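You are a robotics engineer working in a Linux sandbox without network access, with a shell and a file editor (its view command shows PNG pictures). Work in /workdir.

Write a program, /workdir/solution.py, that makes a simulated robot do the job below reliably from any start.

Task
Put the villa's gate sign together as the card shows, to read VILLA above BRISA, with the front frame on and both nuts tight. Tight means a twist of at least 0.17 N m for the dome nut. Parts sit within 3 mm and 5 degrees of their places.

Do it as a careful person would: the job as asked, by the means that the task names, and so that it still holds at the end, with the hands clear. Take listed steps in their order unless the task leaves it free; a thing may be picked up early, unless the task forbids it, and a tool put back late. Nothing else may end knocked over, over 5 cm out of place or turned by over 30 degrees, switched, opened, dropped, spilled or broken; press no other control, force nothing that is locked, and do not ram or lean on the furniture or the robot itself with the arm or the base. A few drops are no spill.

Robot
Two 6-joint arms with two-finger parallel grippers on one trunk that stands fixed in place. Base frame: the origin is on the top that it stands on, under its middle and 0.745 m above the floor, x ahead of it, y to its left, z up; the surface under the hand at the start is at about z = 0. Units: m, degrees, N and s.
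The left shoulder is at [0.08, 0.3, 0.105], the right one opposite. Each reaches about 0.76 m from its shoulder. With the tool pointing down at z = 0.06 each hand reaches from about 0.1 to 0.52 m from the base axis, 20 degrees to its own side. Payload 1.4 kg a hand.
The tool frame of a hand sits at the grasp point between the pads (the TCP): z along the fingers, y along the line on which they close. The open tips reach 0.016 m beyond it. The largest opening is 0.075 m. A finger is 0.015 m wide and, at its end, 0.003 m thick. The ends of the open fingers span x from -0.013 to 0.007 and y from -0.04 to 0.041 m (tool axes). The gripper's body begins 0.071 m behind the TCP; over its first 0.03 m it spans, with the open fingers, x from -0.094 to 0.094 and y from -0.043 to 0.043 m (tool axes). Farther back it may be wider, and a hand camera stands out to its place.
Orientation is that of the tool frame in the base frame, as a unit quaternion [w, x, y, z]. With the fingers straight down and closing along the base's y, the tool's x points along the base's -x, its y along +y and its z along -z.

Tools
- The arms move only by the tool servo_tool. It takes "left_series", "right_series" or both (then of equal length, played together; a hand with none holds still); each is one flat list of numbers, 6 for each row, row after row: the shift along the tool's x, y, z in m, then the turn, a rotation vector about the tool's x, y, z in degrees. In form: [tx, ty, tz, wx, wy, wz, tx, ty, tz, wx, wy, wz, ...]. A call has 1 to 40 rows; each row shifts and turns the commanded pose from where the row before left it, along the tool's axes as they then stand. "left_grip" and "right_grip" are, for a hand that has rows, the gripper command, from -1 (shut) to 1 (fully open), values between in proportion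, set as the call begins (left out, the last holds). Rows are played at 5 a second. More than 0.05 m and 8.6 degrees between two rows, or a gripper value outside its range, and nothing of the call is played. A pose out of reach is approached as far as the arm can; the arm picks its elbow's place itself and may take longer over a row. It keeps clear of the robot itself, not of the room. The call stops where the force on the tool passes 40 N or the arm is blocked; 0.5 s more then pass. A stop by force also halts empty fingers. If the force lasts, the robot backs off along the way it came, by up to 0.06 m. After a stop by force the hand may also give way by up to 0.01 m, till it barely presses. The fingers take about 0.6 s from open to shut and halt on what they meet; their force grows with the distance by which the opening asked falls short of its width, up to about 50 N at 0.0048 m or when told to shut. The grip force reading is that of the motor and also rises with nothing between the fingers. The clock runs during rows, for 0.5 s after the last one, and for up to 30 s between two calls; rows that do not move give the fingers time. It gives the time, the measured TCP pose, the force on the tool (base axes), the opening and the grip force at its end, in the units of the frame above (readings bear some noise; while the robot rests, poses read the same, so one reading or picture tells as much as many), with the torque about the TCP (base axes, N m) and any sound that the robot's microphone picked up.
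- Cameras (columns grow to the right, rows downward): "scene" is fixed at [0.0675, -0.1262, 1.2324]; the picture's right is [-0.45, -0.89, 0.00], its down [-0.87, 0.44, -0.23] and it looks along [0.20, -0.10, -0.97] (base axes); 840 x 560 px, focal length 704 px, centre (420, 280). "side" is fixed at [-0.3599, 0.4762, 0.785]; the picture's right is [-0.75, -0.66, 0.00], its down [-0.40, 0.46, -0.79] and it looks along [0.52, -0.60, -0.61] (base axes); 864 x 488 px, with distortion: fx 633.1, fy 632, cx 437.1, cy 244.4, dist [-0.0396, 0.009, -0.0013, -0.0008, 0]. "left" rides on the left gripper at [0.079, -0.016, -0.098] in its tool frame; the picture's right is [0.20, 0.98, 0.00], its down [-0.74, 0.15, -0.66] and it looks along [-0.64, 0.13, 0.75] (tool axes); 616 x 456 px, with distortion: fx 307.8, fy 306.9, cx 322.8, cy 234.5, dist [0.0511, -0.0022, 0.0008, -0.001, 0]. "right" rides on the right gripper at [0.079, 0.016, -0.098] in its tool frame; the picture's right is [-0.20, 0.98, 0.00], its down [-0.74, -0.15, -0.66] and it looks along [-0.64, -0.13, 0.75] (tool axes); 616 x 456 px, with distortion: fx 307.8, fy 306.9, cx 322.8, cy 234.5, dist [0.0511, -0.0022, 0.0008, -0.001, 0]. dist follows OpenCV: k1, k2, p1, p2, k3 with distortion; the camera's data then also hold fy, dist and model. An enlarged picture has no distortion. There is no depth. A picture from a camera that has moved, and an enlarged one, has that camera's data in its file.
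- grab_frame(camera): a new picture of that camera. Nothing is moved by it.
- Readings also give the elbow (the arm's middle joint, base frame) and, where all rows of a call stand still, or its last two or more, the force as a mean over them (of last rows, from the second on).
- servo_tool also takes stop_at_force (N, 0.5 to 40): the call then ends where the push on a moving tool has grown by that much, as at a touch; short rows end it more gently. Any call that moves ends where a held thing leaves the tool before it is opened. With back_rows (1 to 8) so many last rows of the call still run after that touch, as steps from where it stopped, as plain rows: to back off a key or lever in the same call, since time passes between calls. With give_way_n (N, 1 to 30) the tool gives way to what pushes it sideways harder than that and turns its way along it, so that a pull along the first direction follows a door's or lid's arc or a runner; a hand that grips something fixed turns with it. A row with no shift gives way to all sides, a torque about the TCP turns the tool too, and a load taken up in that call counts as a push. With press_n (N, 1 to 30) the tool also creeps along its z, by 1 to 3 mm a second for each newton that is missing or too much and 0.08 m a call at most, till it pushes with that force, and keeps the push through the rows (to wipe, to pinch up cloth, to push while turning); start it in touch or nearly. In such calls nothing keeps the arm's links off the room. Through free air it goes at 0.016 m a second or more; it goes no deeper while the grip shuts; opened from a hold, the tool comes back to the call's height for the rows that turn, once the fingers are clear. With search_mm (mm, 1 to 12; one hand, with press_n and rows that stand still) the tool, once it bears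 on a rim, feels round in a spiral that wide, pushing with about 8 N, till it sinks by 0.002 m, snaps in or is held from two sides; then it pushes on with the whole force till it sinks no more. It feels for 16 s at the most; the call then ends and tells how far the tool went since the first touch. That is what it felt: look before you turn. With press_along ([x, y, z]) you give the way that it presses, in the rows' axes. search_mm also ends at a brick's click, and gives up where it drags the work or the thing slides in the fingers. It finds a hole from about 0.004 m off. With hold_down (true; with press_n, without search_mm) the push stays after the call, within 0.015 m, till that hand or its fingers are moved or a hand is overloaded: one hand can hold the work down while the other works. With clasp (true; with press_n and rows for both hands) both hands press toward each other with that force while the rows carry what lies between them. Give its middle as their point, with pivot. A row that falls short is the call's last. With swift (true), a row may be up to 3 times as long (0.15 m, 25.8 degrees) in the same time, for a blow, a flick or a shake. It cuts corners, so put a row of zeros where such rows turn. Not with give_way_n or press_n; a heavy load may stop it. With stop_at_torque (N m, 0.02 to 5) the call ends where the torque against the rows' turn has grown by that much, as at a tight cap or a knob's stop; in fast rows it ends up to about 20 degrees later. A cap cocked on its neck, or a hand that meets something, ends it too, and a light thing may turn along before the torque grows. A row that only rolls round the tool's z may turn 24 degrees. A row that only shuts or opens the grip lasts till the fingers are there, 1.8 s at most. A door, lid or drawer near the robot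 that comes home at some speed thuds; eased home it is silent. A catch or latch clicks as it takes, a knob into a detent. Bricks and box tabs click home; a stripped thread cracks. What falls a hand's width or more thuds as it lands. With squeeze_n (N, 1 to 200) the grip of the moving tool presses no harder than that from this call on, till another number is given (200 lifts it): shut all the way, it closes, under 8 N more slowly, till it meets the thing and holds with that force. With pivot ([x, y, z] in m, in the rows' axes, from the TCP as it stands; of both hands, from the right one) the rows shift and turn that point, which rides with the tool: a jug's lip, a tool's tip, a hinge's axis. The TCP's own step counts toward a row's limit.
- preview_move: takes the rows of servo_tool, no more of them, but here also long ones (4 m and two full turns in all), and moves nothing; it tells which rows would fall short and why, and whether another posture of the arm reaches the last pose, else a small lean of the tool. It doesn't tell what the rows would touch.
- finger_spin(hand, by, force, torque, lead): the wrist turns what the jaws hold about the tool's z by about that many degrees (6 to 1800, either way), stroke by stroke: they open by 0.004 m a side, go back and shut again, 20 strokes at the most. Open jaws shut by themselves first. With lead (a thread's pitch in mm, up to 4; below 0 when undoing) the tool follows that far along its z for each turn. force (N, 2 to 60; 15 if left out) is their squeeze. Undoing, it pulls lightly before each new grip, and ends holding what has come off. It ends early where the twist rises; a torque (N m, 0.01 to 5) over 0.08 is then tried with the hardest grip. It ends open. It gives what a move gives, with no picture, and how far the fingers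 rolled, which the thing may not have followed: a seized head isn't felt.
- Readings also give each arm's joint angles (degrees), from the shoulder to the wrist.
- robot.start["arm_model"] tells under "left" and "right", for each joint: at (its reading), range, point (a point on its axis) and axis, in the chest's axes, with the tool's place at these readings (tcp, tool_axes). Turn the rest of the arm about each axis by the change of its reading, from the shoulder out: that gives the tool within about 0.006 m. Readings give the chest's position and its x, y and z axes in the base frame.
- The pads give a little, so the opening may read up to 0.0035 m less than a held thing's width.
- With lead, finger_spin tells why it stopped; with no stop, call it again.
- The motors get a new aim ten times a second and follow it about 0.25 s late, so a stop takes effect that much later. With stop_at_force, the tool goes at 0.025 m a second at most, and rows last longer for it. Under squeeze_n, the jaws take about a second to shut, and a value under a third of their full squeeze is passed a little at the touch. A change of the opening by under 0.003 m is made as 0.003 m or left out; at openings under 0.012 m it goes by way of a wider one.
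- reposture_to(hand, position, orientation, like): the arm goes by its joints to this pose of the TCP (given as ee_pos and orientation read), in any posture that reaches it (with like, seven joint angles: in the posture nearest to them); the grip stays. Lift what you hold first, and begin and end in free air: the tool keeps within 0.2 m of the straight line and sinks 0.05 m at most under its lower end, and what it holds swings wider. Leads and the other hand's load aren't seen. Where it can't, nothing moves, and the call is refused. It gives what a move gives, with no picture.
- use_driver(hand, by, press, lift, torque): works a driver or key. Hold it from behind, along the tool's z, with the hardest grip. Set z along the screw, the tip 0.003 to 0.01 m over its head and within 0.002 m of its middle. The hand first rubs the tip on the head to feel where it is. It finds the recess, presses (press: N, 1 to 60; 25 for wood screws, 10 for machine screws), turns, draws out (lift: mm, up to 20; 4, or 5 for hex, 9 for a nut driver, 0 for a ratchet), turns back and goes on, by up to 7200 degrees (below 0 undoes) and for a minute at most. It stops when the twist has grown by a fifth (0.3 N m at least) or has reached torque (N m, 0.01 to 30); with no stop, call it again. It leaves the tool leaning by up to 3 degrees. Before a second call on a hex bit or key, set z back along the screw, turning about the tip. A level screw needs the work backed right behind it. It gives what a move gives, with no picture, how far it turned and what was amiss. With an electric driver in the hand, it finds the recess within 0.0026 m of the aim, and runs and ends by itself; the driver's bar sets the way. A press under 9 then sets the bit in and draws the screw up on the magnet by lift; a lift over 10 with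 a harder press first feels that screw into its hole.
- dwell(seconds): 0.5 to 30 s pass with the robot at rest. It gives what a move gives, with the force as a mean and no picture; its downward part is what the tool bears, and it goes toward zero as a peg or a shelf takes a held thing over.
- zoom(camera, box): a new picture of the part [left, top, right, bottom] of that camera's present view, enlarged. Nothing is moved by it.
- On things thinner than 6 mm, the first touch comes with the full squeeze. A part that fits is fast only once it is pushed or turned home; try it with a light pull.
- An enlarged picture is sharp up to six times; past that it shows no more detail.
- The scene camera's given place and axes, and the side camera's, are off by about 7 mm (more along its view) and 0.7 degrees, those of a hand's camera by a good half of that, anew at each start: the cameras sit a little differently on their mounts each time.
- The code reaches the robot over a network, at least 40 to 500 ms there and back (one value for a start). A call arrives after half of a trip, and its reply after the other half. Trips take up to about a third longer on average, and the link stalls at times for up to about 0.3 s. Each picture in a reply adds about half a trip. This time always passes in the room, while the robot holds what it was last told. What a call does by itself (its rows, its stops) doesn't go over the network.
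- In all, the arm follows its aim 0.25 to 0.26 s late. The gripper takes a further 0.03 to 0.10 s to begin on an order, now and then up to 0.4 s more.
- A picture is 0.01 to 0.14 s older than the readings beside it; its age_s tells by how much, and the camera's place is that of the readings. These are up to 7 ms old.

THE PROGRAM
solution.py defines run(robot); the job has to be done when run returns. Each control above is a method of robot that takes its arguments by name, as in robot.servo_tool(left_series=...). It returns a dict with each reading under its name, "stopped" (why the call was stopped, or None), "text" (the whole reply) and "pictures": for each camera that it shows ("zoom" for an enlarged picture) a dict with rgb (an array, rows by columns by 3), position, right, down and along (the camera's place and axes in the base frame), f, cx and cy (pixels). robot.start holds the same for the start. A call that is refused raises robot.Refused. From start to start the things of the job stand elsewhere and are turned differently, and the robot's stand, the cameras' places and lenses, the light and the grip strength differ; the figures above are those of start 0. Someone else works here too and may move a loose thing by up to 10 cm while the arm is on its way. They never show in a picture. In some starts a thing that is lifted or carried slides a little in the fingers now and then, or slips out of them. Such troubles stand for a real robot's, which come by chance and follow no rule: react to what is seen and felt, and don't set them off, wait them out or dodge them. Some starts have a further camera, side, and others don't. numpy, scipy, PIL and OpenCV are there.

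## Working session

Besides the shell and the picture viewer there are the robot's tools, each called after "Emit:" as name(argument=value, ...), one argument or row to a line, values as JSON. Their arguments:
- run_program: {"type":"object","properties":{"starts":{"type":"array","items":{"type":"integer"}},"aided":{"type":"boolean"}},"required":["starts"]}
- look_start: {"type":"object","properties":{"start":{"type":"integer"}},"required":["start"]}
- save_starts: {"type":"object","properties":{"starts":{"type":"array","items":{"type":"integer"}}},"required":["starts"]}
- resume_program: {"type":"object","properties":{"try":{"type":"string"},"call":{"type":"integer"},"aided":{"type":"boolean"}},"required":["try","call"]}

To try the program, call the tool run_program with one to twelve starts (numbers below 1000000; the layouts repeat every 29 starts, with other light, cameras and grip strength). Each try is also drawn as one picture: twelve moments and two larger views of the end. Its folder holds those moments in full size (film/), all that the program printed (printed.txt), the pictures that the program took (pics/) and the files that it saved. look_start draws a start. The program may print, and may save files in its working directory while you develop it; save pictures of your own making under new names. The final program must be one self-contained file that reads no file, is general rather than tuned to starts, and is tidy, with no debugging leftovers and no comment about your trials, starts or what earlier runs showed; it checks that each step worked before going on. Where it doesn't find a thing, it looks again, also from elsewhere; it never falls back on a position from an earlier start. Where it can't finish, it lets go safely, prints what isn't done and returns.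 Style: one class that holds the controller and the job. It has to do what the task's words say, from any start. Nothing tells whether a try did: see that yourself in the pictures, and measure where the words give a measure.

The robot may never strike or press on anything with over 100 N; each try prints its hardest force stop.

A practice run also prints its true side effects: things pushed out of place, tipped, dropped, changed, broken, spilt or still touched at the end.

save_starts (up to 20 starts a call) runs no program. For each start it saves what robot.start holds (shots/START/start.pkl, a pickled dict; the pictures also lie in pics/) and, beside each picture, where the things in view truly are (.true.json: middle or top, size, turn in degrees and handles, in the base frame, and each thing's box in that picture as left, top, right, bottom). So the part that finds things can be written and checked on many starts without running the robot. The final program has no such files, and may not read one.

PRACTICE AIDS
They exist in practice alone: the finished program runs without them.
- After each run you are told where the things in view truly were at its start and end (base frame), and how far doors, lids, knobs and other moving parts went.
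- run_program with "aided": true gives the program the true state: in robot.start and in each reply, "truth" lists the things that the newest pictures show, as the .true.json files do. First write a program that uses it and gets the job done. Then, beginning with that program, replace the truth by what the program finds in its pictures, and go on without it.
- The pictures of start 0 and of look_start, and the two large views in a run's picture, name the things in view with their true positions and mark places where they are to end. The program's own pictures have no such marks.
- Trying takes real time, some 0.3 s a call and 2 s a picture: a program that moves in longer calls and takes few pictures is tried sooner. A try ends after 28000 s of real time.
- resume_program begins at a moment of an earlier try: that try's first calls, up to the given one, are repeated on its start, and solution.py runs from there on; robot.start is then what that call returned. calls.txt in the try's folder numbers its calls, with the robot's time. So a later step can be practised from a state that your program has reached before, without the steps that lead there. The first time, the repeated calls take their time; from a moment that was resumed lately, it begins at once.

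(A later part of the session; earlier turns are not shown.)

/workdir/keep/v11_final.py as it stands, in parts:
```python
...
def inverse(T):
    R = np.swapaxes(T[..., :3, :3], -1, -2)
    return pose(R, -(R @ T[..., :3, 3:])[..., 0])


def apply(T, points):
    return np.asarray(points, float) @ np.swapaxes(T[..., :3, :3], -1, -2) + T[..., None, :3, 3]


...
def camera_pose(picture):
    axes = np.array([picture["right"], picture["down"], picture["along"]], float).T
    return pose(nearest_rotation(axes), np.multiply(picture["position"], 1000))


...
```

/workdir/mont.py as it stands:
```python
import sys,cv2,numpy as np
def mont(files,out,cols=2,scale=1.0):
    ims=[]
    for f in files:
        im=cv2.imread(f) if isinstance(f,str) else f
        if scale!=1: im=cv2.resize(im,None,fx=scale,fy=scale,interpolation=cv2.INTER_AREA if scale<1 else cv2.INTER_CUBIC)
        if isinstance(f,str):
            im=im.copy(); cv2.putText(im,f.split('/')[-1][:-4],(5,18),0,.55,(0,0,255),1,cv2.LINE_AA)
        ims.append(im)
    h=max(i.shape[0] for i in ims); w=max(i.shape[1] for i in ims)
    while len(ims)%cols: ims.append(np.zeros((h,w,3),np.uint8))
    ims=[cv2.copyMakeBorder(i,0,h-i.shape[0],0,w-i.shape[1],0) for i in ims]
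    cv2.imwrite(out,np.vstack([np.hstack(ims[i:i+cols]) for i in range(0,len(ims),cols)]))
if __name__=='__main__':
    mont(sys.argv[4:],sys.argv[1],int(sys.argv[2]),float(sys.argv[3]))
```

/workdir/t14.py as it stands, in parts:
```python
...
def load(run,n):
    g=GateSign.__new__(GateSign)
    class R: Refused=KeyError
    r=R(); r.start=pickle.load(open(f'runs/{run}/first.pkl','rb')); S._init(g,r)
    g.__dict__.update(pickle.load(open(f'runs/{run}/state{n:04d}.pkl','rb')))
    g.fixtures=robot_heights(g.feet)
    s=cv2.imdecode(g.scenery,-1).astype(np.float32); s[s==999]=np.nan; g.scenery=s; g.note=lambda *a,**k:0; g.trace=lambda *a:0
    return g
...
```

View /workdir/runs/057_start860924/film.png

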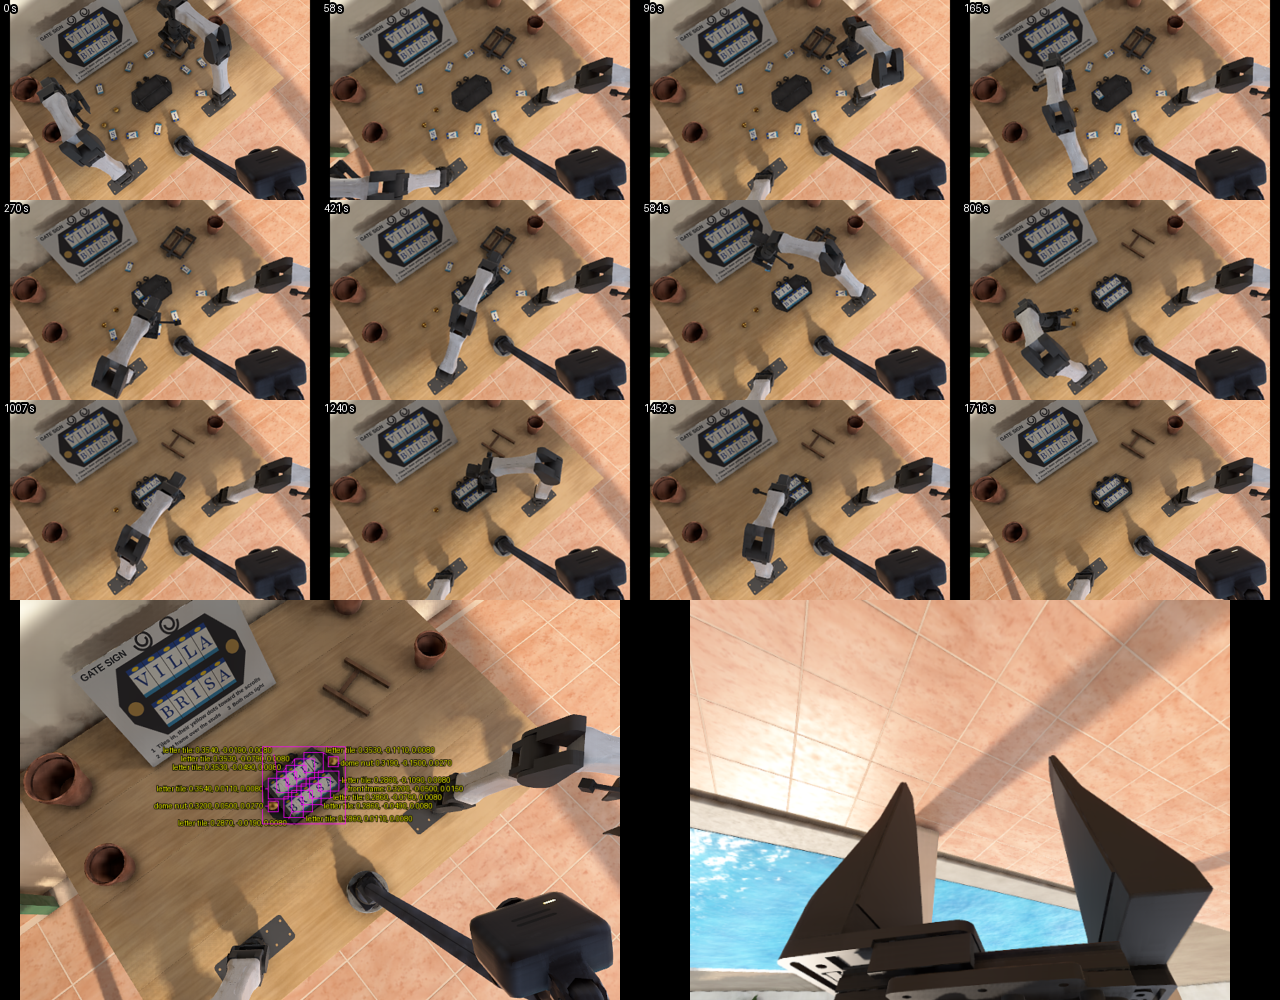

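```bash
cd /workdir; cat > /tmp/m.py <<'E'
import cv2,glob,sys,numpy as np
from mont import mont
ims=[]
for d in sorted(glob.glob(f'runs/{sys.argv[1]}_start*')):
    big=cv2.imread(d+'/film.png')[600:,:640].astype(int)
    m=(big[...,0]>200)&(big[...,2]>200)&(big[...,1]<80); y,x=np.median(np.argwhere(m),0).astype(int)
    im=cv2.imread(sorted(glob.glob(d+'/film/11_*'))[0]); r=52
    c=cv2.resize(im[y-r:y+r,x-r:x+r],None,fx=4.2,fy=4.2,interpolation=cv2.INTER_LANCZOS4)
    cv2.putText(c,d.split('start')[1],(4,20),0,.7,(0,0,255),2); ims.append(c)
mont(ims,'view/a.png',4)
E
export PYTHONPATH=.:$PYTHONPATH; python3 /tmp/m.py 057
```

```text
(no output)
```

View /workdir/view/a.png

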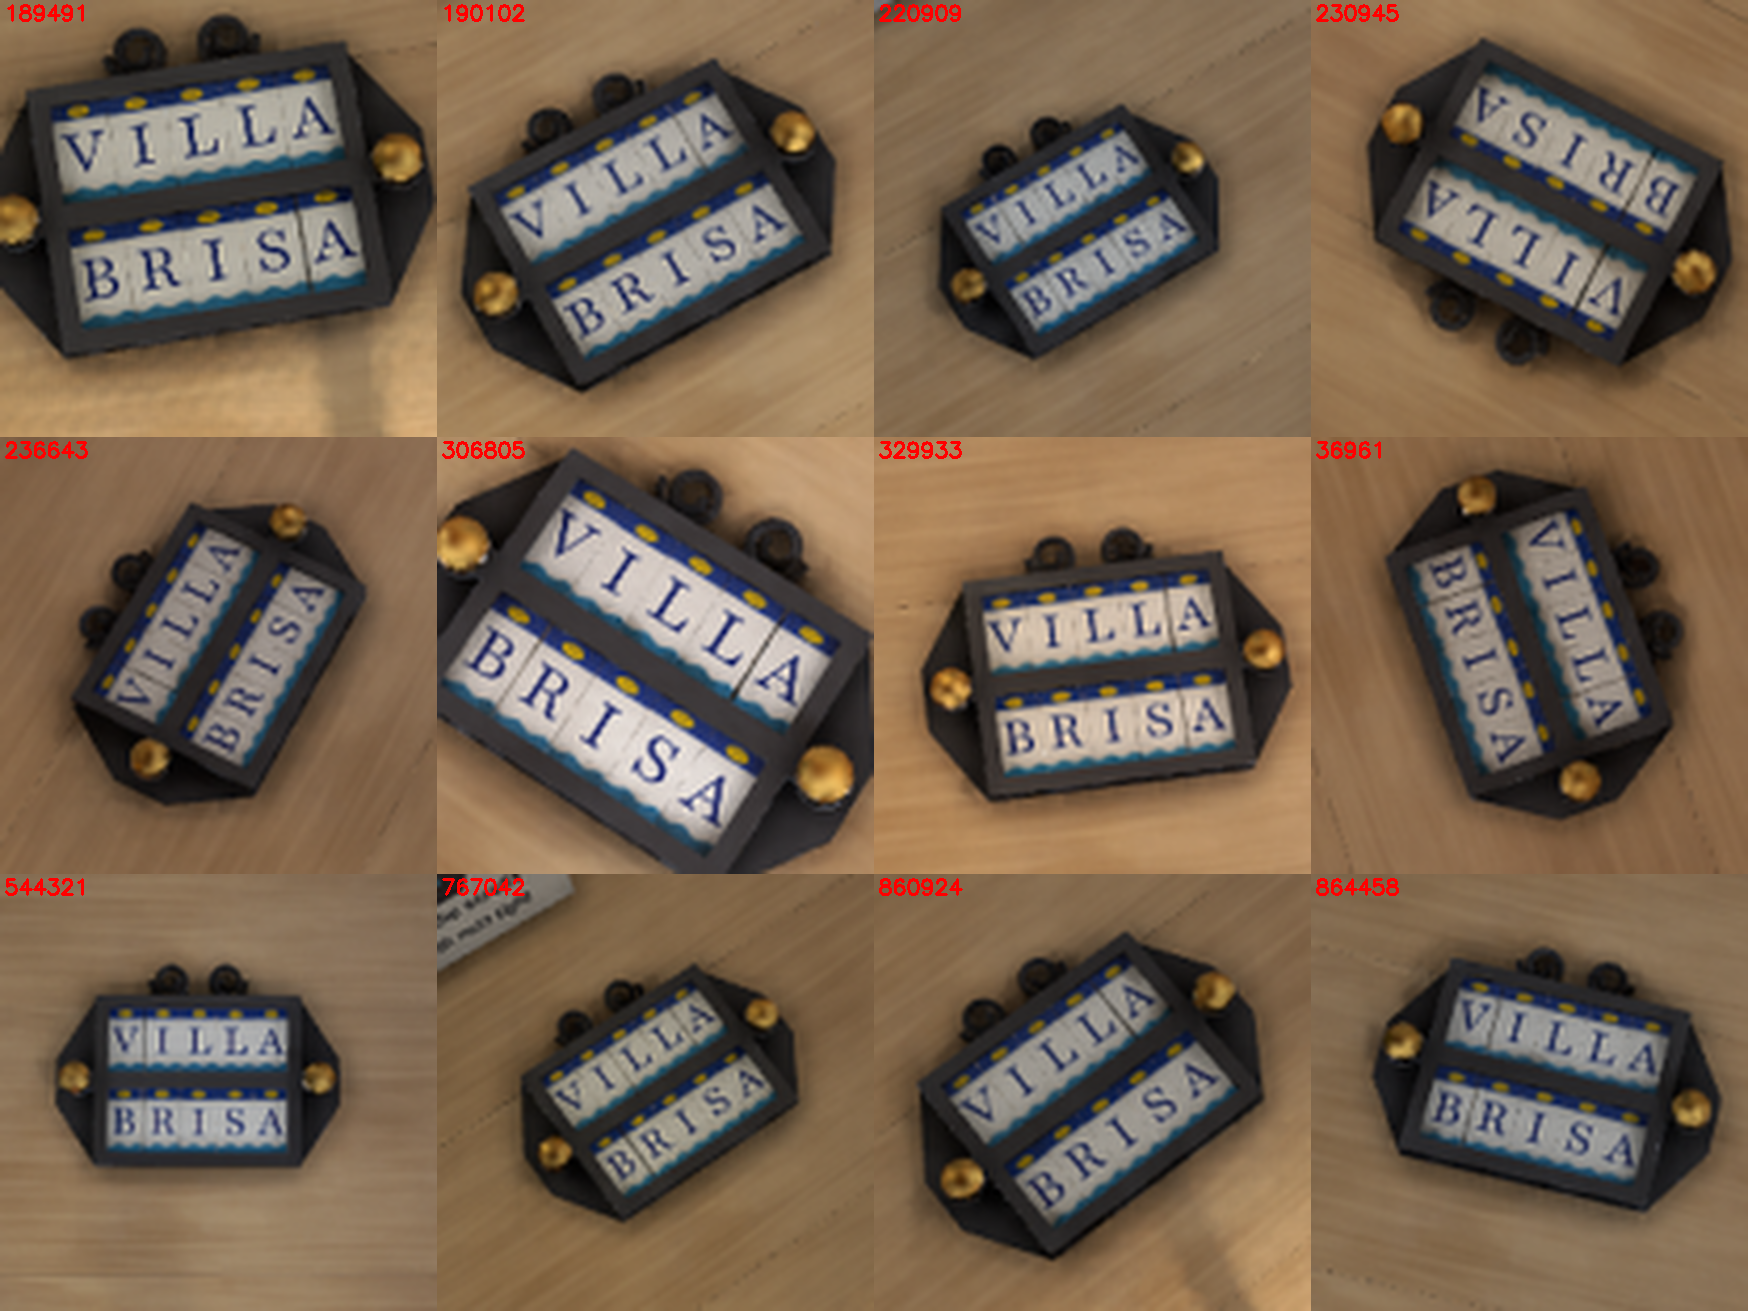

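```bash
cd /workdir; python3 - <<'E'
import glob,random
used={int(d.split('start')[1]) for d in glob.glob('runs/*_start*')}|{int(d.split('/')[-1]) for d in glob.glob('shots/*') if d.split('/')[-1].isdigit()}
done={int(d.split('start')[1])%29 for d in glob.glob('runs/057_start*')}
pre=[676041,626498,226513,204516,688189]
assert not used&set(pre)
random.seed(5); out=list(pre)
for L in range(29):
    if L not in done and L not in {p%29 for p in out}:
        s=L+29*random.randrange(2000,34000); assert s not in used; out.append(s)
print(sorted(done)); print(out,[s%29 for s in out])
E
cmp solution.py keep/v11_final.py && echo same
```

```text
[0, 1, 3, 5, 7, 14, 15, 16, 18, 20, 21, 26]
[676041, 626498, 226513, 204516, 688189, 649921, 300734, 762880, 398701, 813634, 714108, 953591, 857663, 761100, 677610, 934465, 561700] [22, 11, 23, 8, 19, 2, 4, 6, 9, 10, 12, 13, 17, 24, 25, 27, 28]
same
```

Emit:
run_program(
  starts=[676041,626498,226513,204516,688189,649921,300734,762880,398701,813634,714108,953591],
)

```text
start 676041: the program ran to its end; ended at 1332 s after 689 calls; force stops 0; side effects: none; picture: runs/058_start676041/film.png
truly, at the start (base frame, m): letter tile middle [0.262, -0.413, 0.005], turned 161.0 degrees; letter tile middle [0.5, 0.158, 0.005], turned -116.0 degrees; letter tile middle [0.229, -0.324, 0.005], turned -128.0 degrees; letter tile middle [0.114, 0.127, 0.005], turned 144.0 degrees; letter tile middle [0.101, -0.096, 0.005], turned -12.0 degrees; letter tile middle [0.14, 0.005, 0.005], turned -139.0 degrees; letter tile middle [0.164, -0.226, 0.005], turned 16.0 degrees; letter tile middle [0.453, -0.021, 0.005], turned -56.0 degrees; letter tile middle [0.241, 0.306, 0.005], turned -35.0 degrees; letter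 tile middle [0.442, 0.064, 0.005], turned 152.0 degrees; front frame middle [0.404, -0.307, 0.017], turned -82.0 degrees; dome nut middle [0.319, 0.224, 0.009], turned 52.0 degrees; dome nut middle [0.401, 0.259, 0.009], turned 50.0 degrees; frame rest middle [0.404, -0.307, 0.007], turned -82.0 degrees; clay flower pot middle [0.385, 0.5, 0.043], turned -90.0 degrees; clay flower pot middle [0.355, -0.52, 0.038], turned -90.0 degrees
truly, at the end (base frame, m): letter tile middle [0.303, 0.061, 0.008], turned -90.0 degrees; letter tile middle [0.303, 0.03, 0.008], turned -90.0 degrees; letter tile middle [0.304, -0.031, 0.008], turned -90.0 degrees; letter tile middle [0.304, 0.0, 0.008], turned -90.0 degrees; letter tile middle [0.304, -0.061, 0.008], turned -90.0 degrees; letter tile middle [0.236, 0.061, 0.008], turned -90.0 degrees; letter tile middle [0.236, 0.031, 0.008], turned -90.0 degrees; letter tile middle [0.237, 0.001, 0.008], turned -90.0 degrees; letter tile middle [0.237, -0.029, 0.008], turned -90.0 degrees; letter tile middle [0.237, -0.059, 0.008], turned -90.0 degrees; front frame middle [0.269, 0.001, 0.015], turned -90.0 degrees; dome nut middle [0.27, 0.1, 0.027], turned 17.0 degrees; dome nut middle [0.271, -0.1, 0.027], turned -166.0 degrees
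The sign is together and both nuts are tight.

start 626498: the program ran to its end; ended at 1544 s after 832 calls; force stops 0; side effects: none; picture: runs/058_start626498/film.png
truly, at the start (base frame, m): letter tile middle [0.129, -0.146, 0.005], turned 27.0 degrees; letter tile middle [0.233, 0.35, 0.005], turned -30.0 degrees; letter tile middle [0.207, -0.329, 0.005], turned -25.0 degrees; letter tile middle [0.123, 0.085, 0.005], turned -85.0 degrees; letter tile middle [0.26, -0.149, 0.005], turned -117.0 degrees; letter tile middle [0.403, 0.384, 0.005], turned 15.0 degrees; letter tile middle [0.495, 0.086, 0.005], turned 162.0 degrees; letter tile middle [0.143, 0.019, 0.005], turned 146.0 degrees; letter tile middle [0.498, 0.194, 0.005], turned -15.0 degrees; letter tile middle [0.201, 0.249, 0.005], turned -128.0 degrees; front frame middle [0.423, -0.239, 0.017], turned -71.0 degrees; dome nut middle [0.553, 0.153, 0.009], turned 165.0 degrees; dome nut middle [0.443, 0.269, 0.009], turned -70.0 degrees; frame rest middle [0.423, -0.239, 0.007], turned -71.0 degrees; clay flower pot middle [0.405, -0.47, 0.038], turned -90.0 degrees; clay flower pot middle [0.435, 0.55, 0.043], turned -90.0 degrees
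truly, at the end (base frame, m): letter tile middle [0.353, 0.112, 0.008], turned -90.0 degrees; letter tile middle [0.353, 0.082, 0.008], turned -90.0 degrees; letter tile middle [0.353, 0.021, 0.008], turned -90.0 degrees; letter tile middle [0.352, 0.052, 0.008], turned -90.0 degrees; letter tile middle [0.352, -0.01, 0.008], turned -90.0 degrees; letter tile middle [0.286, 0.112, 0.008], turned -91.0 degrees; letter tile middle [0.286, 0.082, 0.008], turned -91.0 degrees; letter tile middle [0.286, 0.052, 0.008], turned -91.0 degrees; letter tile middle [0.285, 0.022, 0.008], turned -91.0 degrees; letter tile middle [0.285, -0.008, 0.008], turned -91.0 degrees; front frame middle [0.319, 0.051, 0.015], turned 89.0 degrees; dome nut middle [0.319, -0.049, 0.027], turned -42.0 degrees; dome nut middle [0.319, 0.151, 0.027], turned -108.0 degrees
Setback: the hand does not settle over its goal
Setback: the left arm was stopped: left hand out of reach, approached as far as the arm can
Setback: the left arm was stopped: left hand out of reach, approached as far as the arm can
Setback: the left arm was stopped: left hand out of reach, approached as far as the arm can
Setback: the left arm was stopped: left hand out of reach, approached as far as the arm can
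Setback: the left arm was stopped: left hand out of reach, approached as far as the arm can
Setback: the left arm was stopped: left hand out of reach, approached as far as the arm can
Setback: the left arm was stopped: left hand out of reach, approached as far as the arm can
The sign is together and both nuts are tight.

start 226513: the program ran to its end; ended at 3323 s after 1914 calls; force stops 0; side effects: none; picture: runs/058_start226513/film.png
truly, at the start (base frame, m): letter tile middle [0.505, 0.092, 0.005], turned 46.0 degrees; letter tile middle [0.418, 0.481, 0.005], turned 174.0 degrees; letter tile middle [0.495, -0.021, 0.005], turned -94.0 degrees; letter tile middle [0.469, 0.168, 0.005], turned -56.0 degrees; letter tile middle [0.106, -0.146, 0.005], turned 56.0 degrees; letter tile middle [0.288, 0.408, 0.005], turned -96.0 degrees; letter tile middle [0.185, -0.162, 0.005], turned 152.0 degrees; letter tile middle [0.183, 0.001, 0.005], turned 17.0 degrees; letter tile middle [0.179, 0.195, 0.005], turned 176.0 degrees; letter tile middle [0.147, 0.46, 0.005], turned -142.0 degrees; front frame middle [0.525, -0.123, 0.017], turned -80.0 degrees; dome nut middle [0.416, 0.337, 0.009], turned 161.0 degrees; dome nut middle [0.511, 0.31, 0.009], turned -132.0 degrees; clay flower pot middle [0.405, -0.37, 0.038], turned -90.0 degrees; sign back middle [0.334, 0.15, 0.013], turned -90.0 degrees; frame rest middle [0.525, -0.123, 0.007], turned -80.0 degrees
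truly, at the end (base frame, m): letter tile middle [0.354, 0.211, 0.009], turned -90.0 degrees; letter tile middle [0.286, 0.151, 0.009], turned -90.0 degrees; letter tile middle [0.495, -0.021, 0.005], turned -94.0 degrees; letter tile middle [0.354, 0.151, 0.009], turned -90.0 degrees; letter tile middle [0.353, 0.089, 0.009], turned -90.0 degrees; letter tile middle [0.287, 0.211, 0.009], turned -90.0 degrees; letter tile middle [0.287, 0.181, 0.009], turned -90.0 degrees; letter tile middle [0.354, 0.181, 0.009], turned -90.0 degrees; letter tile middle [0.287, 0.121, 0.009], turned -90.0 degrees; letter tile middle [0.286, 0.089, 0.009], turned -90.0 degrees; front frame middle [0.525, -0.123, 0.017], turned -80.0 degrees; dome nut middle [0.416, 0.337, 0.009], turned 161.0 degrees; dome nut middle [0.511, 0.31, 0.009], turned -132.0 degrees
Setback: not found: L
Setback: not found: L
Setback: not found: L
Setback: not found: L
Setback: not found: L
Setback: not found: L
Setback: not found: L
Setback: not found: L
Setback: not found: L
Setback: not found: L
Setback: not found: L
Setback: not found: L
Setback: not found: L
Setback: not found: L
Setback: not found: L
Setback: not found: L
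Setback: not found: L
Not done: 1 tiles, the frame, 2 nuts

start 204516: the program ran to its end; ended at 1498 s after 791 calls; force stops 0; side effects: none; picture: runs/058_start204516/film.png
truly, at the start (base frame, m): letter tile middle [0.361, -0.155, 0.005], turned 81.0 degrees; letter tile middle [0.498, 0.094, 0.005], turned 144.0 degrees; letter tile middle [0.149, -0.033, 0.005], turned 49.0 degrees; letter tile middle [0.148, 0.088, 0.005], turned -31.0 degrees; letter tile middle [0.111, -0.129, 0.005], turned 78.0 degrees; letter tile middle [0.298, 0.229, 0.005], turned 150.0 degrees; letter tile middle [0.217, -0.233, 0.005], turned -38.0 degrees; letter tile middle [0.504, -0.038, 0.005], turned -112.0 degrees; letter tile middle [0.409, 0.214, 0.005], turned -127.0 degrees; letter tile middle [0.564, 0.185, 0.005], turned -140.0 degrees; front frame middle [0.508, -0.237, 0.017], turned -77.0 degrees; dome nut middle [0.482, 0.274, 0.009], turned -96.0 degrees; dome nut middle [0.354, 0.375, 0.009], turned -88.0 degrees; frame rest middle [0.508, -0.237, 0.007], turned -77.0 degrees; clay flower pot middle [0.405, -0.47, 0.038], turned -90.0 degrees; clay flower pot middle [0.435, 0.55, 0.043], turned -90.0 degrees
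truly, at the end (base frame, m): letter tile middle [0.353, 0.112, 0.008], turned -89.0 degrees; letter tile middle [0.286, 0.052, 0.008], turned -90.0 degrees; letter tile middle [0.353, 0.051, 0.008], turned -89.0 degrees; letter tile middle [0.354, 0.021, 0.008], turned -89.0 degrees; letter tile middle [0.354, -0.009, 0.008], turned -90.0 degrees; letter tile middle [0.285, 0.112, 0.008], turned -90.0 degrees; letter tile middle [0.285, 0.082, 0.008], turned -90.0 degrees; letter tile middle [0.352, 0.081, 0.008], turned -90.0 degrees; letter tile middle [0.286, 0.022, 0.008], turned -89.0 degrees; letter tile middle [0.286, -0.008, 0.008], turned -90.0 degrees; front frame middle [0.319, 0.051, 0.015], turned 90.0 degrees; dome nut middle [0.32, -0.048, 0.027], turned -171.0 degrees; dome nut middle [0.319, 0.152, 0.027], turned -153.0 degrees
The sign is together and both nuts are tight.

start 688189: the program ran to its end; ended at 1389 s after 722 calls; force stops 0; side effects: none; picture: runs/058_start688189/film.png
truly, at the start (base frame, m): letter tile middle [0.282, -0.229, 0.005], turned -6.0 degrees; letter tile middle [0.225, 0.524, 0.005], turned -87.0 degrees; letter tile middle [0.196, -0.214, 0.005], turned 31.0 degrees; letter tile middle [0.193, 0.43, 0.005], turned 21.0 degrees; letter tile middle [0.514, 0.154, 0.005], turned 136.0 degrees; letter tile middle [0.397, 0.439, 0.005], turned -16.0 degrees; letter tile middle [0.116, 0.01, 0.005], turned -58.0 degrees; letter tile middle [0.18, 0.087, 0.005], turned -100.0 degrees; letter tile middle [0.421, 0.531, 0.005], turned 6.0 degrees; letter tile middle [0.489, 0.362, 0.005], turned -43.0 degrees; front frame middle [0.457, -0.144, 0.017], turned -109.0 degrees; dome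 nut middle [0.513, 0.259, 0.009], turned 78.0 degrees; dome nut middle [0.381, 0.335, 0.009], turned -63.0 degrees; clay flower pot middle [0.405, -0.37, 0.038], turned -90.0 degrees; sign back middle [0.334, 0.15, 0.013], turned -90.0 degrees; frame rest middle [0.457, -0.144, 0.007], turned -109.0 degrees
truly, at the end (base frame, m): letter tile middle [0.353, 0.211, 0.008], turned -90.0 degrees; letter tile middle [0.353, 0.179, 0.008], turned -90.0 degrees; letter tile middle [0.353, 0.149, 0.008], turned -90.0 degrees; letter tile middle [0.353, 0.119, 0.008], turned -90.0 degrees; letter tile middle [0.285, 0.089, 0.008], turned -90.0 degrees; letter tile middle [0.286, 0.211, 0.008], turned -90.0 degrees; letter tile middle [0.286, 0.181, 0.008], turned -90.0 degrees; letter tile middle [0.286, 0.151, 0.008], turned -90.0 degrees; letter tile middle [0.286, 0.121, 0.008], turned -90.0 degrees; letter tile middle [0.353, 0.089, 0.008], turned -90.0 degrees; front frame middle [0.319, 0.15, 0.015], turned 90.0 degrees; dome nut middle [0.319, 0.05, 0.027], turned 17.0 degrees; dome nut middle [0.32, 0.25, 0.027], turned -93.0 degrees
The sign is together and both nuts are tight.

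start 649921: the program ran to its end; ended at 1401 s after 719 calls; force stops 0; side effects: none; picture: runs/058_start649921/film.png
truly, at the start (base frame, m): letter tile middle [0.165, -0.503, 0.005], turned 124.0 degrees; letter tile middle [0.427, 0.095, 0.005], turned 5.0 degrees; letter tile middle [0.498, -0.183, 0.005], turned -74.0 degrees; letter tile middle [0.472, -0.08, 0.005], turned -71.0 degrees; letter tile middle [0.154, -0.286, 0.005], turned 139.0 degrees; letter tile middle [0.16, -0.023, 0.005], turned 64.0 degrees; letter tile middle [0.539, -0.277, 0.005], turned -97.0 degrees; letter tile middle [0.26, -0.416, 0.005], turned -6.0 degrees; letter tile middle [0.555, -0.025, 0.005], turned 74.0 degrees; letter tile middle [0.293, 0.259, 0.005], turned 130.0 degrees; front frame middle [0.478, -0.457, 0.017], turned -80.0 degrees; dome nut middle [0.464, 0.017, 0.009], turned -118.0 degrees; dome nut middle [0.313, 0.12, 0.009], turned 149.0 degrees; clay flower pot middle [0.435, 0.35, 0.043], turned -90.0 degrees; sign back middle [0.334, -0.15, 0.013], turned -90.0 degrees; frame rest middle [0.478, -0.457, 0.007], turned -80.0 degrees
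truly, at the end (base frame, m): letter tile middle [0.354, -0.089, 0.008], turned -90.0 degrees; letter tile middle [0.286, -0.149, 0.008], turned -91.0 degrees; letter tile middle [0.354, -0.149, 0.008], turned -90.0 degrees; letter tile middle [0.354, -0.18, 0.008], turned -90.0 degrees; letter tile middle [0.286, -0.211, 0.008], turned -91.0 degrees; letter tile middle [0.287, -0.089, 0.008], turned -90.0 degrees; letter tile middle [0.287, -0.119, 0.008], turned -90.0 degrees; letter tile middle [0.354, -0.119, 0.008], turned -90.0 degrees; letter tile middle [0.286, -0.179, 0.008], turned -91.0 degrees; letter tile middle [0.354, -0.211, 0.008], turned -90.0 degrees; front frame middle [0.321, -0.151, 0.015], turned 90.0 degrees; dome nut middle [0.321, -0.05, 0.027], turned -125.0 degrees; dome nut middle [0.319, -0.25, 0.027], turned 73.0 degrees
Setback: the tile is not where it was
The sign is together and both nuts are tight.

start 300734: the program ran to its end; ended at 1392 s after 659 calls; force stops 0; side effects: none; picture: runs/058_start300734/film.png
truly, at the start (base frame, m): letter tile middle [0.269, -0.4, 0.005], turned -177.0 degrees; letter tile middle [0.118, 0.193, 0.005], turned -27.0 degrees; letter tile middle [0.507, 0.012, 0.005], turned 43.0 degrees; letter tile middle [0.506, 0.141, 0.005], turned -84.0 degrees; letter tile middle [0.385, -0.174, 0.005], turned 18.0 degrees; letter tile middle [0.192, 0.071, 0.005], turned -58.0 degrees; letter tile middle [0.153, -0.107, 0.005], turned -145.0 degrees; letter tile middle [0.169, -0.304, 0.005], turned -129.0 degrees; letter tile middle [0.233, 0.357, 0.005], turned -64.0 degrees; letter tile middle [0.344, 0.394, 0.005], turned 133.0 degrees; front frame middle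 [0.54, -0.253, 0.017], turned -83.0 degrees; dome nut middle [0.321, 0.251, 0.009], turned -107.0 degrees; dome nut middle [0.484, 0.253, 0.009], turned -52.0 degrees; frame rest middle [0.54, -0.253, 0.007], turned -83.0 degrees; clay flower pot middle [0.405, -0.47, 0.038], turned -90.0 degrees; clay flower pot middle [0.435, 0.55, 0.043], turned -90.0 degrees
truly, at the end (base frame, m): letter tile middle [0.354, 0.111, 0.008], turned -90.0 degrees; letter tile middle [0.286, 0.05, 0.008], turned -90.0 degrees; letter tile middle [0.353, 0.049, 0.008], turned -90.0 degrees; letter tile middle [0.353, 0.019, 0.008], turned -90.0 degrees; letter tile middle [0.286, -0.01, 0.008], turned -90.0 degrees; letter tile middle [0.287, 0.112, 0.008], turned -90.0 degrees; letter tile middle [0.286, 0.081, 0.008], turned -90.0 degrees; letter tile middle [0.353, 0.079, 0.008], turned -90.0 degrees; letter tile middle [0.286, 0.02, 0.008], turned -90.0 degrees; letter tile middle [0.352, -0.011, 0.008], turned -90.0 degrees; front frame middle [0.32, 0.05, 0.015], turned 90.0 degrees; dome nut middle [0.32, 0.15, 0.027], turned -132.0 degrees; dome nut middle [0.319, -0.05, 0.027], turned 85.0 degrees
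Setback: the tile has slid in the fingers
The sign is together and both nuts are tight.

start 762880: the program ran to its end; ended at 1339 s after 613 calls; force stops 0; side effects: none; picture: runs/058_start762880/film.png
truly, at the start (base frame, m): letter tile middle [0.398, -0.475, 0.005], turned 137.0 degrees; letter tile middle [0.258, -0.064, 0.005], turned 5.0 degrees; letter tile middle [0.273, -0.586, 0.005], turned 64.0 degrees; letter tile middle [0.34, 0.14, 0.005], turned -54.0 degrees; letter tile middle [0.39, -0.089, 0.005], turned -118.0 degrees; letter tile middle [0.453, 0.04, 0.005], turned -28.0 degrees; letter tile middle [0.189, -0.147, 0.005], turned 27.0 degrees; letter tile middle [0.188, -0.53, 0.005], turned -53.0 degrees; letter tile middle [0.145, 0.069, 0.005], turned -42.0 degrees; letter tile middle [0.059, -0.093, 0.005], turned 106.0 degrees; front frame middle [0.539, -0.552, 0.017], turned -90.0 degrees; dome nut middle [0.393, 0.028, 0.009], turned -85.0 degrees; dome nut middle [0.458, -0.08, 0.009], turned -84.0 degrees; clay flower pot middle [0.435, 0.25, 0.043], turned -90.0 degrees; sign back middle [0.334, -0.25, 0.013], turned -90.0 degrees; sign card middle [0.682, -0.192, 0.133], turned -91.0 degrees
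truly, at the end (base frame, m): letter tile middle [0.354, -0.189, 0.008], turned -91.0 degrees; letter tile middle [0.286, -0.25, 0.008], turned -91.0 degrees; letter tile middle [0.353, -0.249, 0.008], turned -91.0 degrees; letter tile middle [0.353, -0.279, 0.008], turned -91.0 degrees; letter tile middle [0.285, -0.31, 0.008], turned -91.0 degrees; letter tile middle [0.287, -0.19, 0.008], turned -91.0 degrees; letter tile middle [0.286, -0.22, 0.008], turned -91.0 degrees; letter tile middle [0.354, -0.219, 0.008], turned -91.0 degrees; letter tile middle [0.286, -0.28, 0.008], turned -91.0 degrees; letter tile middle [0.353, -0.311, 0.008], turned -91.0 degrees; front frame middle [0.32, -0.25, 0.015], turned 89.0 degrees; dome nut middle [0.321, -0.15, 0.027], turned 88.0 degrees; dome nut middle [0.318, -0.35, 0.027], turned 60.0 degrees
The sign is together and both nuts are tight.

start 398701: the program ran to its end; ended at 1354 s after 660 calls; force stops 0; side effects: none; picture: runs/058_start398701/film.png
truly, at the start (base frame, m): letter tile middle [0.221, -0.378, 0.005], turned -15.0 degrees; letter tile middle [0.565, 0.211, 0.005], turned -46.0 degrees; letter tile middle [0.517, -0.328, 0.005], turned 123.0 degrees; letter tile middle [0.161, 0.23, 0.005], turned 128.0 degrees; letter tile middle [0.204, -0.484, 0.005], turned 33.0 degrees; letter tile middle [0.378, 0.148, 0.005], turned -8.0 degrees; letter tile middle [0.495, -0.127, 0.005], turned -143.0 degrees; letter tile middle [0.314, -0.454, 0.005], turned -79.0 degrees; letter tile middle [0.339, 0.038, 0.005], turned -130.0 degrees; letter tile middle [0.182, 0.076, 0.005], turned 129.0 degrees; front frame middle [0.498, -0.45, 0.017], turned -93.0 degrees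; dome nut middle [0.524, 0.048, 0.009], turned 60.0 degrees; dome nut middle [0.434, 0.005, 0.009], turned -26.0 degrees; clay flower pot middle [0.435, 0.35, 0.043], turned -90.0 degrees; sign back middle [0.334, -0.15, 0.013], turned -90.0 degrees; frame rest middle [0.498, -0.45, 0.007], turned -93.0 degrees
truly, at the end (base frame, m): letter tile middle [0.354, -0.09, 0.008], turned -91.0 degrees; letter tile middle [0.354, -0.121, 0.008], turned -90.0 degrees; letter tile middle [0.353, -0.182, 0.008], turned -91.0 degrees; letter tile middle [0.354, -0.152, 0.008], turned -91.0 degrees; letter tile middle [0.286, -0.211, 0.008], turned -91.0 degrees; letter tile middle [0.287, -0.089, 0.008], turned -90.0 degrees; letter tile middle [0.287, -0.12, 0.008], turned -91.0 degrees; letter tile middle [0.286, -0.151, 0.008], turned -91.0 degrees; letter tile middle [0.286, -0.181, 0.008], turned -91.0 degrees; letter tile middle [0.353, -0.212, 0.008], turned -91.0 degrees; front frame middle [0.32, -0.15, 0.015], turned -91.0 degrees; dome nut middle [0.321, -0.05, 0.027], turned 157.0 degrees; dome nut middle [0.318, -0.25, 0.027], turned 142.0 degrees
The sign is together and both nuts are tight.

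start 813634: the program ran to its end; ended at 1408 s after 729 calls; force stops 0; side effects: none; picture: runs/058_start813634/film.png
truly, at the start (base frame, m): letter tile middle [0.243, -0.384, 0.005], turned 69.0 degrees; letter tile middle [0.22, 0.273, 0.005], turned 124.0 degrees; letter tile middle [0.206, -0.49, 0.005], turned -27.0 degrees; letter tile middle [0.383, 0.055, 0.005], turned -157.0 degrees; letter tile middle [0.305, -0.513, 0.005], turned -79.0 degrees; letter tile middle [0.071, 0.093, 0.005], turned -24.0 degrees; letter tile middle [0.515, -0.017, 0.005], turned -165.0 degrees; letter tile middle [0.186, -0.274, 0.005], turned 78.0 degrees; letter tile middle [0.572, 0.187, 0.005], turned 99.0 degrees; letter tile middle [0.151, -0.035, 0.005], turned -16.0 degrees; front frame middle [0.449, -0.415, 0.017], turned -96.0 degrees; dome nut middle [0.449, 0.027, 0.009], turned 157.0 degrees; dome nut middle [0.371, 0.187, 0.009], turned -103.0 degrees; clay flower pot middle [0.435, 0.35, 0.043], turned -90.0 degrees; frame rest middle [0.449, -0.415, 0.007], turned -96.0 degrees; sign back middle [0.334, -0.15, 0.013], turned -90.0 degrees
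truly, at the end (base frame, m): letter tile middle [0.353, -0.09, 0.008], turned -90.0 degrees; letter tile middle [0.287, -0.151, 0.008], turned -90.0 degrees; letter tile middle [0.353, -0.182, 0.008], turned -90.0 degrees; letter tile middle [0.354, -0.152, 0.008], turned -90.0 degrees; letter tile middle [0.353, -0.212, 0.008], turned -90.0 degrees; letter tile middle [0.286, -0.089, 0.008], turned -90.0 degrees; letter tile middle [0.287, -0.121, 0.008], turned -90.0 degrees; letter tile middle [0.354, -0.122, 0.008], turned -90.0 degrees; letter tile middle [0.286, -0.181, 0.008], turned -90.0 degrees; letter tile middle [0.286, -0.211, 0.008], turned -90.0 degrees; front frame middle [0.32, -0.151, 0.015], turned -90.0 degrees; dome nut middle [0.32, -0.05, 0.027], turned -36.0 degrees; dome nut middle [0.319, -0.25, 0.027], turned -56.0 degrees
Setback: the tile is not where it was
The sign is together and both nuts are tight.

start 714108: the program ran to its end; ended at 1444 s after 777 calls; force stops 0; side effects: none; picture: runs/058_start714108/film.png
truly, at the start (base frame, m): letter tile middle [0.292, -0.571, 0.005], turned -51.0 degrees; letter tile middle [0.494, -0.066, 0.005], turned 77.0 degrees; letter tile middle [0.188, -0.115, 0.005], turned 24.0 degrees; letter tile middle [0.532, -0.232, 0.005], turned 71.0 degrees; letter tile middle [0.088, -0.424, 0.005], turned 93.0 degrees; letter tile middle [0.5, 0.074, 0.005], turned -176.0 degrees; letter tile middle [0.253, -0.493, 0.005], turned 73.0 degrees; letter tile middle [0.278, -0.419, 0.005], turned -68.0 degrees; letter tile middle [0.317, 0.044, 0.005], turned 146.0 degrees; letter tile middle [0.154, 0.002, 0.005], turned -153.0 degrees; front frame middle [0.507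, -0.473, 0.017], turned -90.0 degrees; dome nut middle [0.444, 0.039, 0.009], turned -38.0 degrees; dome nut middle [0.42, 0.149, 0.009], turned 64.0 degrees; clay flower pot middle [0.435, 0.35, 0.043], turned -90.0 degrees; sign back middle [0.334, -0.15, 0.013], turned -90.0 degrees; frame rest middle [0.507, -0.473, 0.007], turned -90.0 degrees
truly, at the end (base frame, m): letter tile middle [0.355, -0.091, 0.008], turned -90.0 degrees; letter tile middle [0.354, -0.122, 0.008], turned -91.0 degrees; letter tile middle [0.354, -0.182, 0.008], turned -91.0 degrees; letter tile middle [0.354, -0.152, 0.008], turned -91.0 degrees; letter tile middle [0.353, -0.212, 0.008], turned -91.0 degrees; letter tile middle [0.288, -0.09, 0.008], turned -91.0 degrees; letter tile middle [0.287, -0.121, 0.008], turned -91.0 degrees; letter tile middle [0.287, -0.151, 0.008], turned -91.0 degrees; letter tile middle [0.287, -0.181, 0.008], turned -91.0 degrees; letter tile middle [0.286, -0.212, 0.008], turned -91.0 degrees; front frame middle [0.32, -0.152, 0.015], turned -91.0 degrees; dome nut middle [0.321, -0.051, 0.027], turned 97.0 degrees; dome nut middle [0.319, -0.251, 0.027], turned 161.0 degrees
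Setback: the tile is not where it was
The sign is together and both nuts are tight.

start 953591: the program ran to its end; ended at 1453 s after 783 calls; force stops 0; side effects: none; picture: runs/058_start953591/film.png
truly, at the start (base frame, m): letter tile middle [0.221, -0.243, 0.005], turned -146.0 degrees; letter tile middle [0.387, 0.159, 0.005], turned 126.0 degrees; letter tile middle [0.371, -0.236, 0.005], turned -27.0 degrees; letter tile middle [0.508, -0.128, 0.005], turned 97.0 degrees; letter tile middle [0.178, -0.123, 0.005], turned -18.0 degrees; letter tile middle [0.156, -0.02, 0.005], turned -63.0 degrees; letter tile middle [0.312, -0.315, 0.005], turned -114.0 degrees; letter tile middle [0.566, -0.196, 0.005], turned -6.0 degrees; letter tile middle [0.513, 0.169, 0.005], turned 155.0 degrees; letter tile middle [0.221, 0.115, 0.005], turned 38.0 degrees; front frame middle [0.527, -0.318, 0.017], turned -81.0 degrees; dome nut middle [0.562, -0.036, 0.009], turned 30.0 degrees; dome nut middle [0.325, 0.301, 0.009], turned -129.0 degrees; clay flower pot middle [0.435, 0.45, 0.043], turned -90.0 degrees; frame rest middle [0.527, -0.318, 0.007], turned -81.0 degrees; sign back middle [0.334, -0.05, 0.013], turned -90.0 degrees
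truly, at the end (base frame, m): letter tile middle [0.353, 0.011, 0.008], turned -90.0 degrees; letter tile middle [0.285, -0.048, 0.008], turned -90.0 degrees; letter tile middle [0.353, -0.051, 0.008], turned -90.0 degrees; letter tile middle [0.352, -0.081, 0.008], turned -90.0 degrees; letter tile middle [0.353, -0.111, 0.008], turned -90.0 degrees; letter tile middle [0.286, 0.012, 0.008], turned -90.0 degrees; letter tile middle [0.286, -0.018, 0.008], turned -90.0 degrees; letter tile middle [0.353, -0.021, 0.008], turned -90.0 degrees; letter tile middle [0.286, -0.078, 0.008], turned -90.0 degrees; letter tile middle [0.285, -0.11, 0.008], turned -90.0 degrees; front frame middle [0.32, -0.05, 0.015], turned -90.0 degrees; dome nut middle [0.319, -0.15, 0.027], turned 154.0 degrees; dome nut middle [0.32, 0.05, 0.027], turned -165.0 degrees
Setback: the right arm was stopped: stopped in row 4 (right hand): the held thing left the tool; the commanded pose is now the measured one
The sign is together and both nuts are tight.
```

```bash
cd /workdir
python3 - <<'E'
from t6 import *
from mont import mont
run='058_start226513'; out=[]
fs=sorted(glob.glob(f'runs/{run}/pics/*_zoom.json'),key=lambda f:int(f.split('/')[-1].split('_')[0]))
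for f in fs:
    j=json.load(open(f)); 
    if 'position' not in j: continue
    T=camera_pose(j); P=apply(inverse(T),[(495,-21,10)])[0]; u=P[:2]/P[2]*j['f']+(j['cx'],j['cy'])
    near=j['position'][2]<.6; W,H=(616,456) if near else (840,560)
    if P[2]>0 and abs(u[0]-W/2)<W*.3 and abs(u[1]-H/2)<H*.3 and j['f']/P[2]>1.2: out.append((f,near))
print(len(out),[f.split('/')[-1][:-10]+'n'*n for f,n in out][:80])
mont([f[:-5]+'.png' for f,n in out[:9]],'view/a.png',3,.75)
E
```

```text
124 ['012', '023', '036', '047', '102n', '150n', '497n', '499n', '510', '511', '520', '526', '545n', '549n', '553n', '582n', '586n', '606', '607', '615', '621', '648n', '653n', '685n', '700', '701', '709', '715', '734n', '771n', '793', '794', '803', '809', '827n', '831n', '836n', '864n', '868n', '887', '888', '896', '902', '930n', '964n', '968n', '981', '982', '990', '996', '1014n', '1052n', '1074', '1075', '1083', '1089', '1107n', '1111n', '1115n', '1144n', '1148n', '1167', '1168', '1176', '1183', '1209n', '1243n', '1258', '1259', '1267', '1273', '1292n', '1328n', '1351', '1352', '1360', '1366', '1385n', '1389n', '1393n']
```

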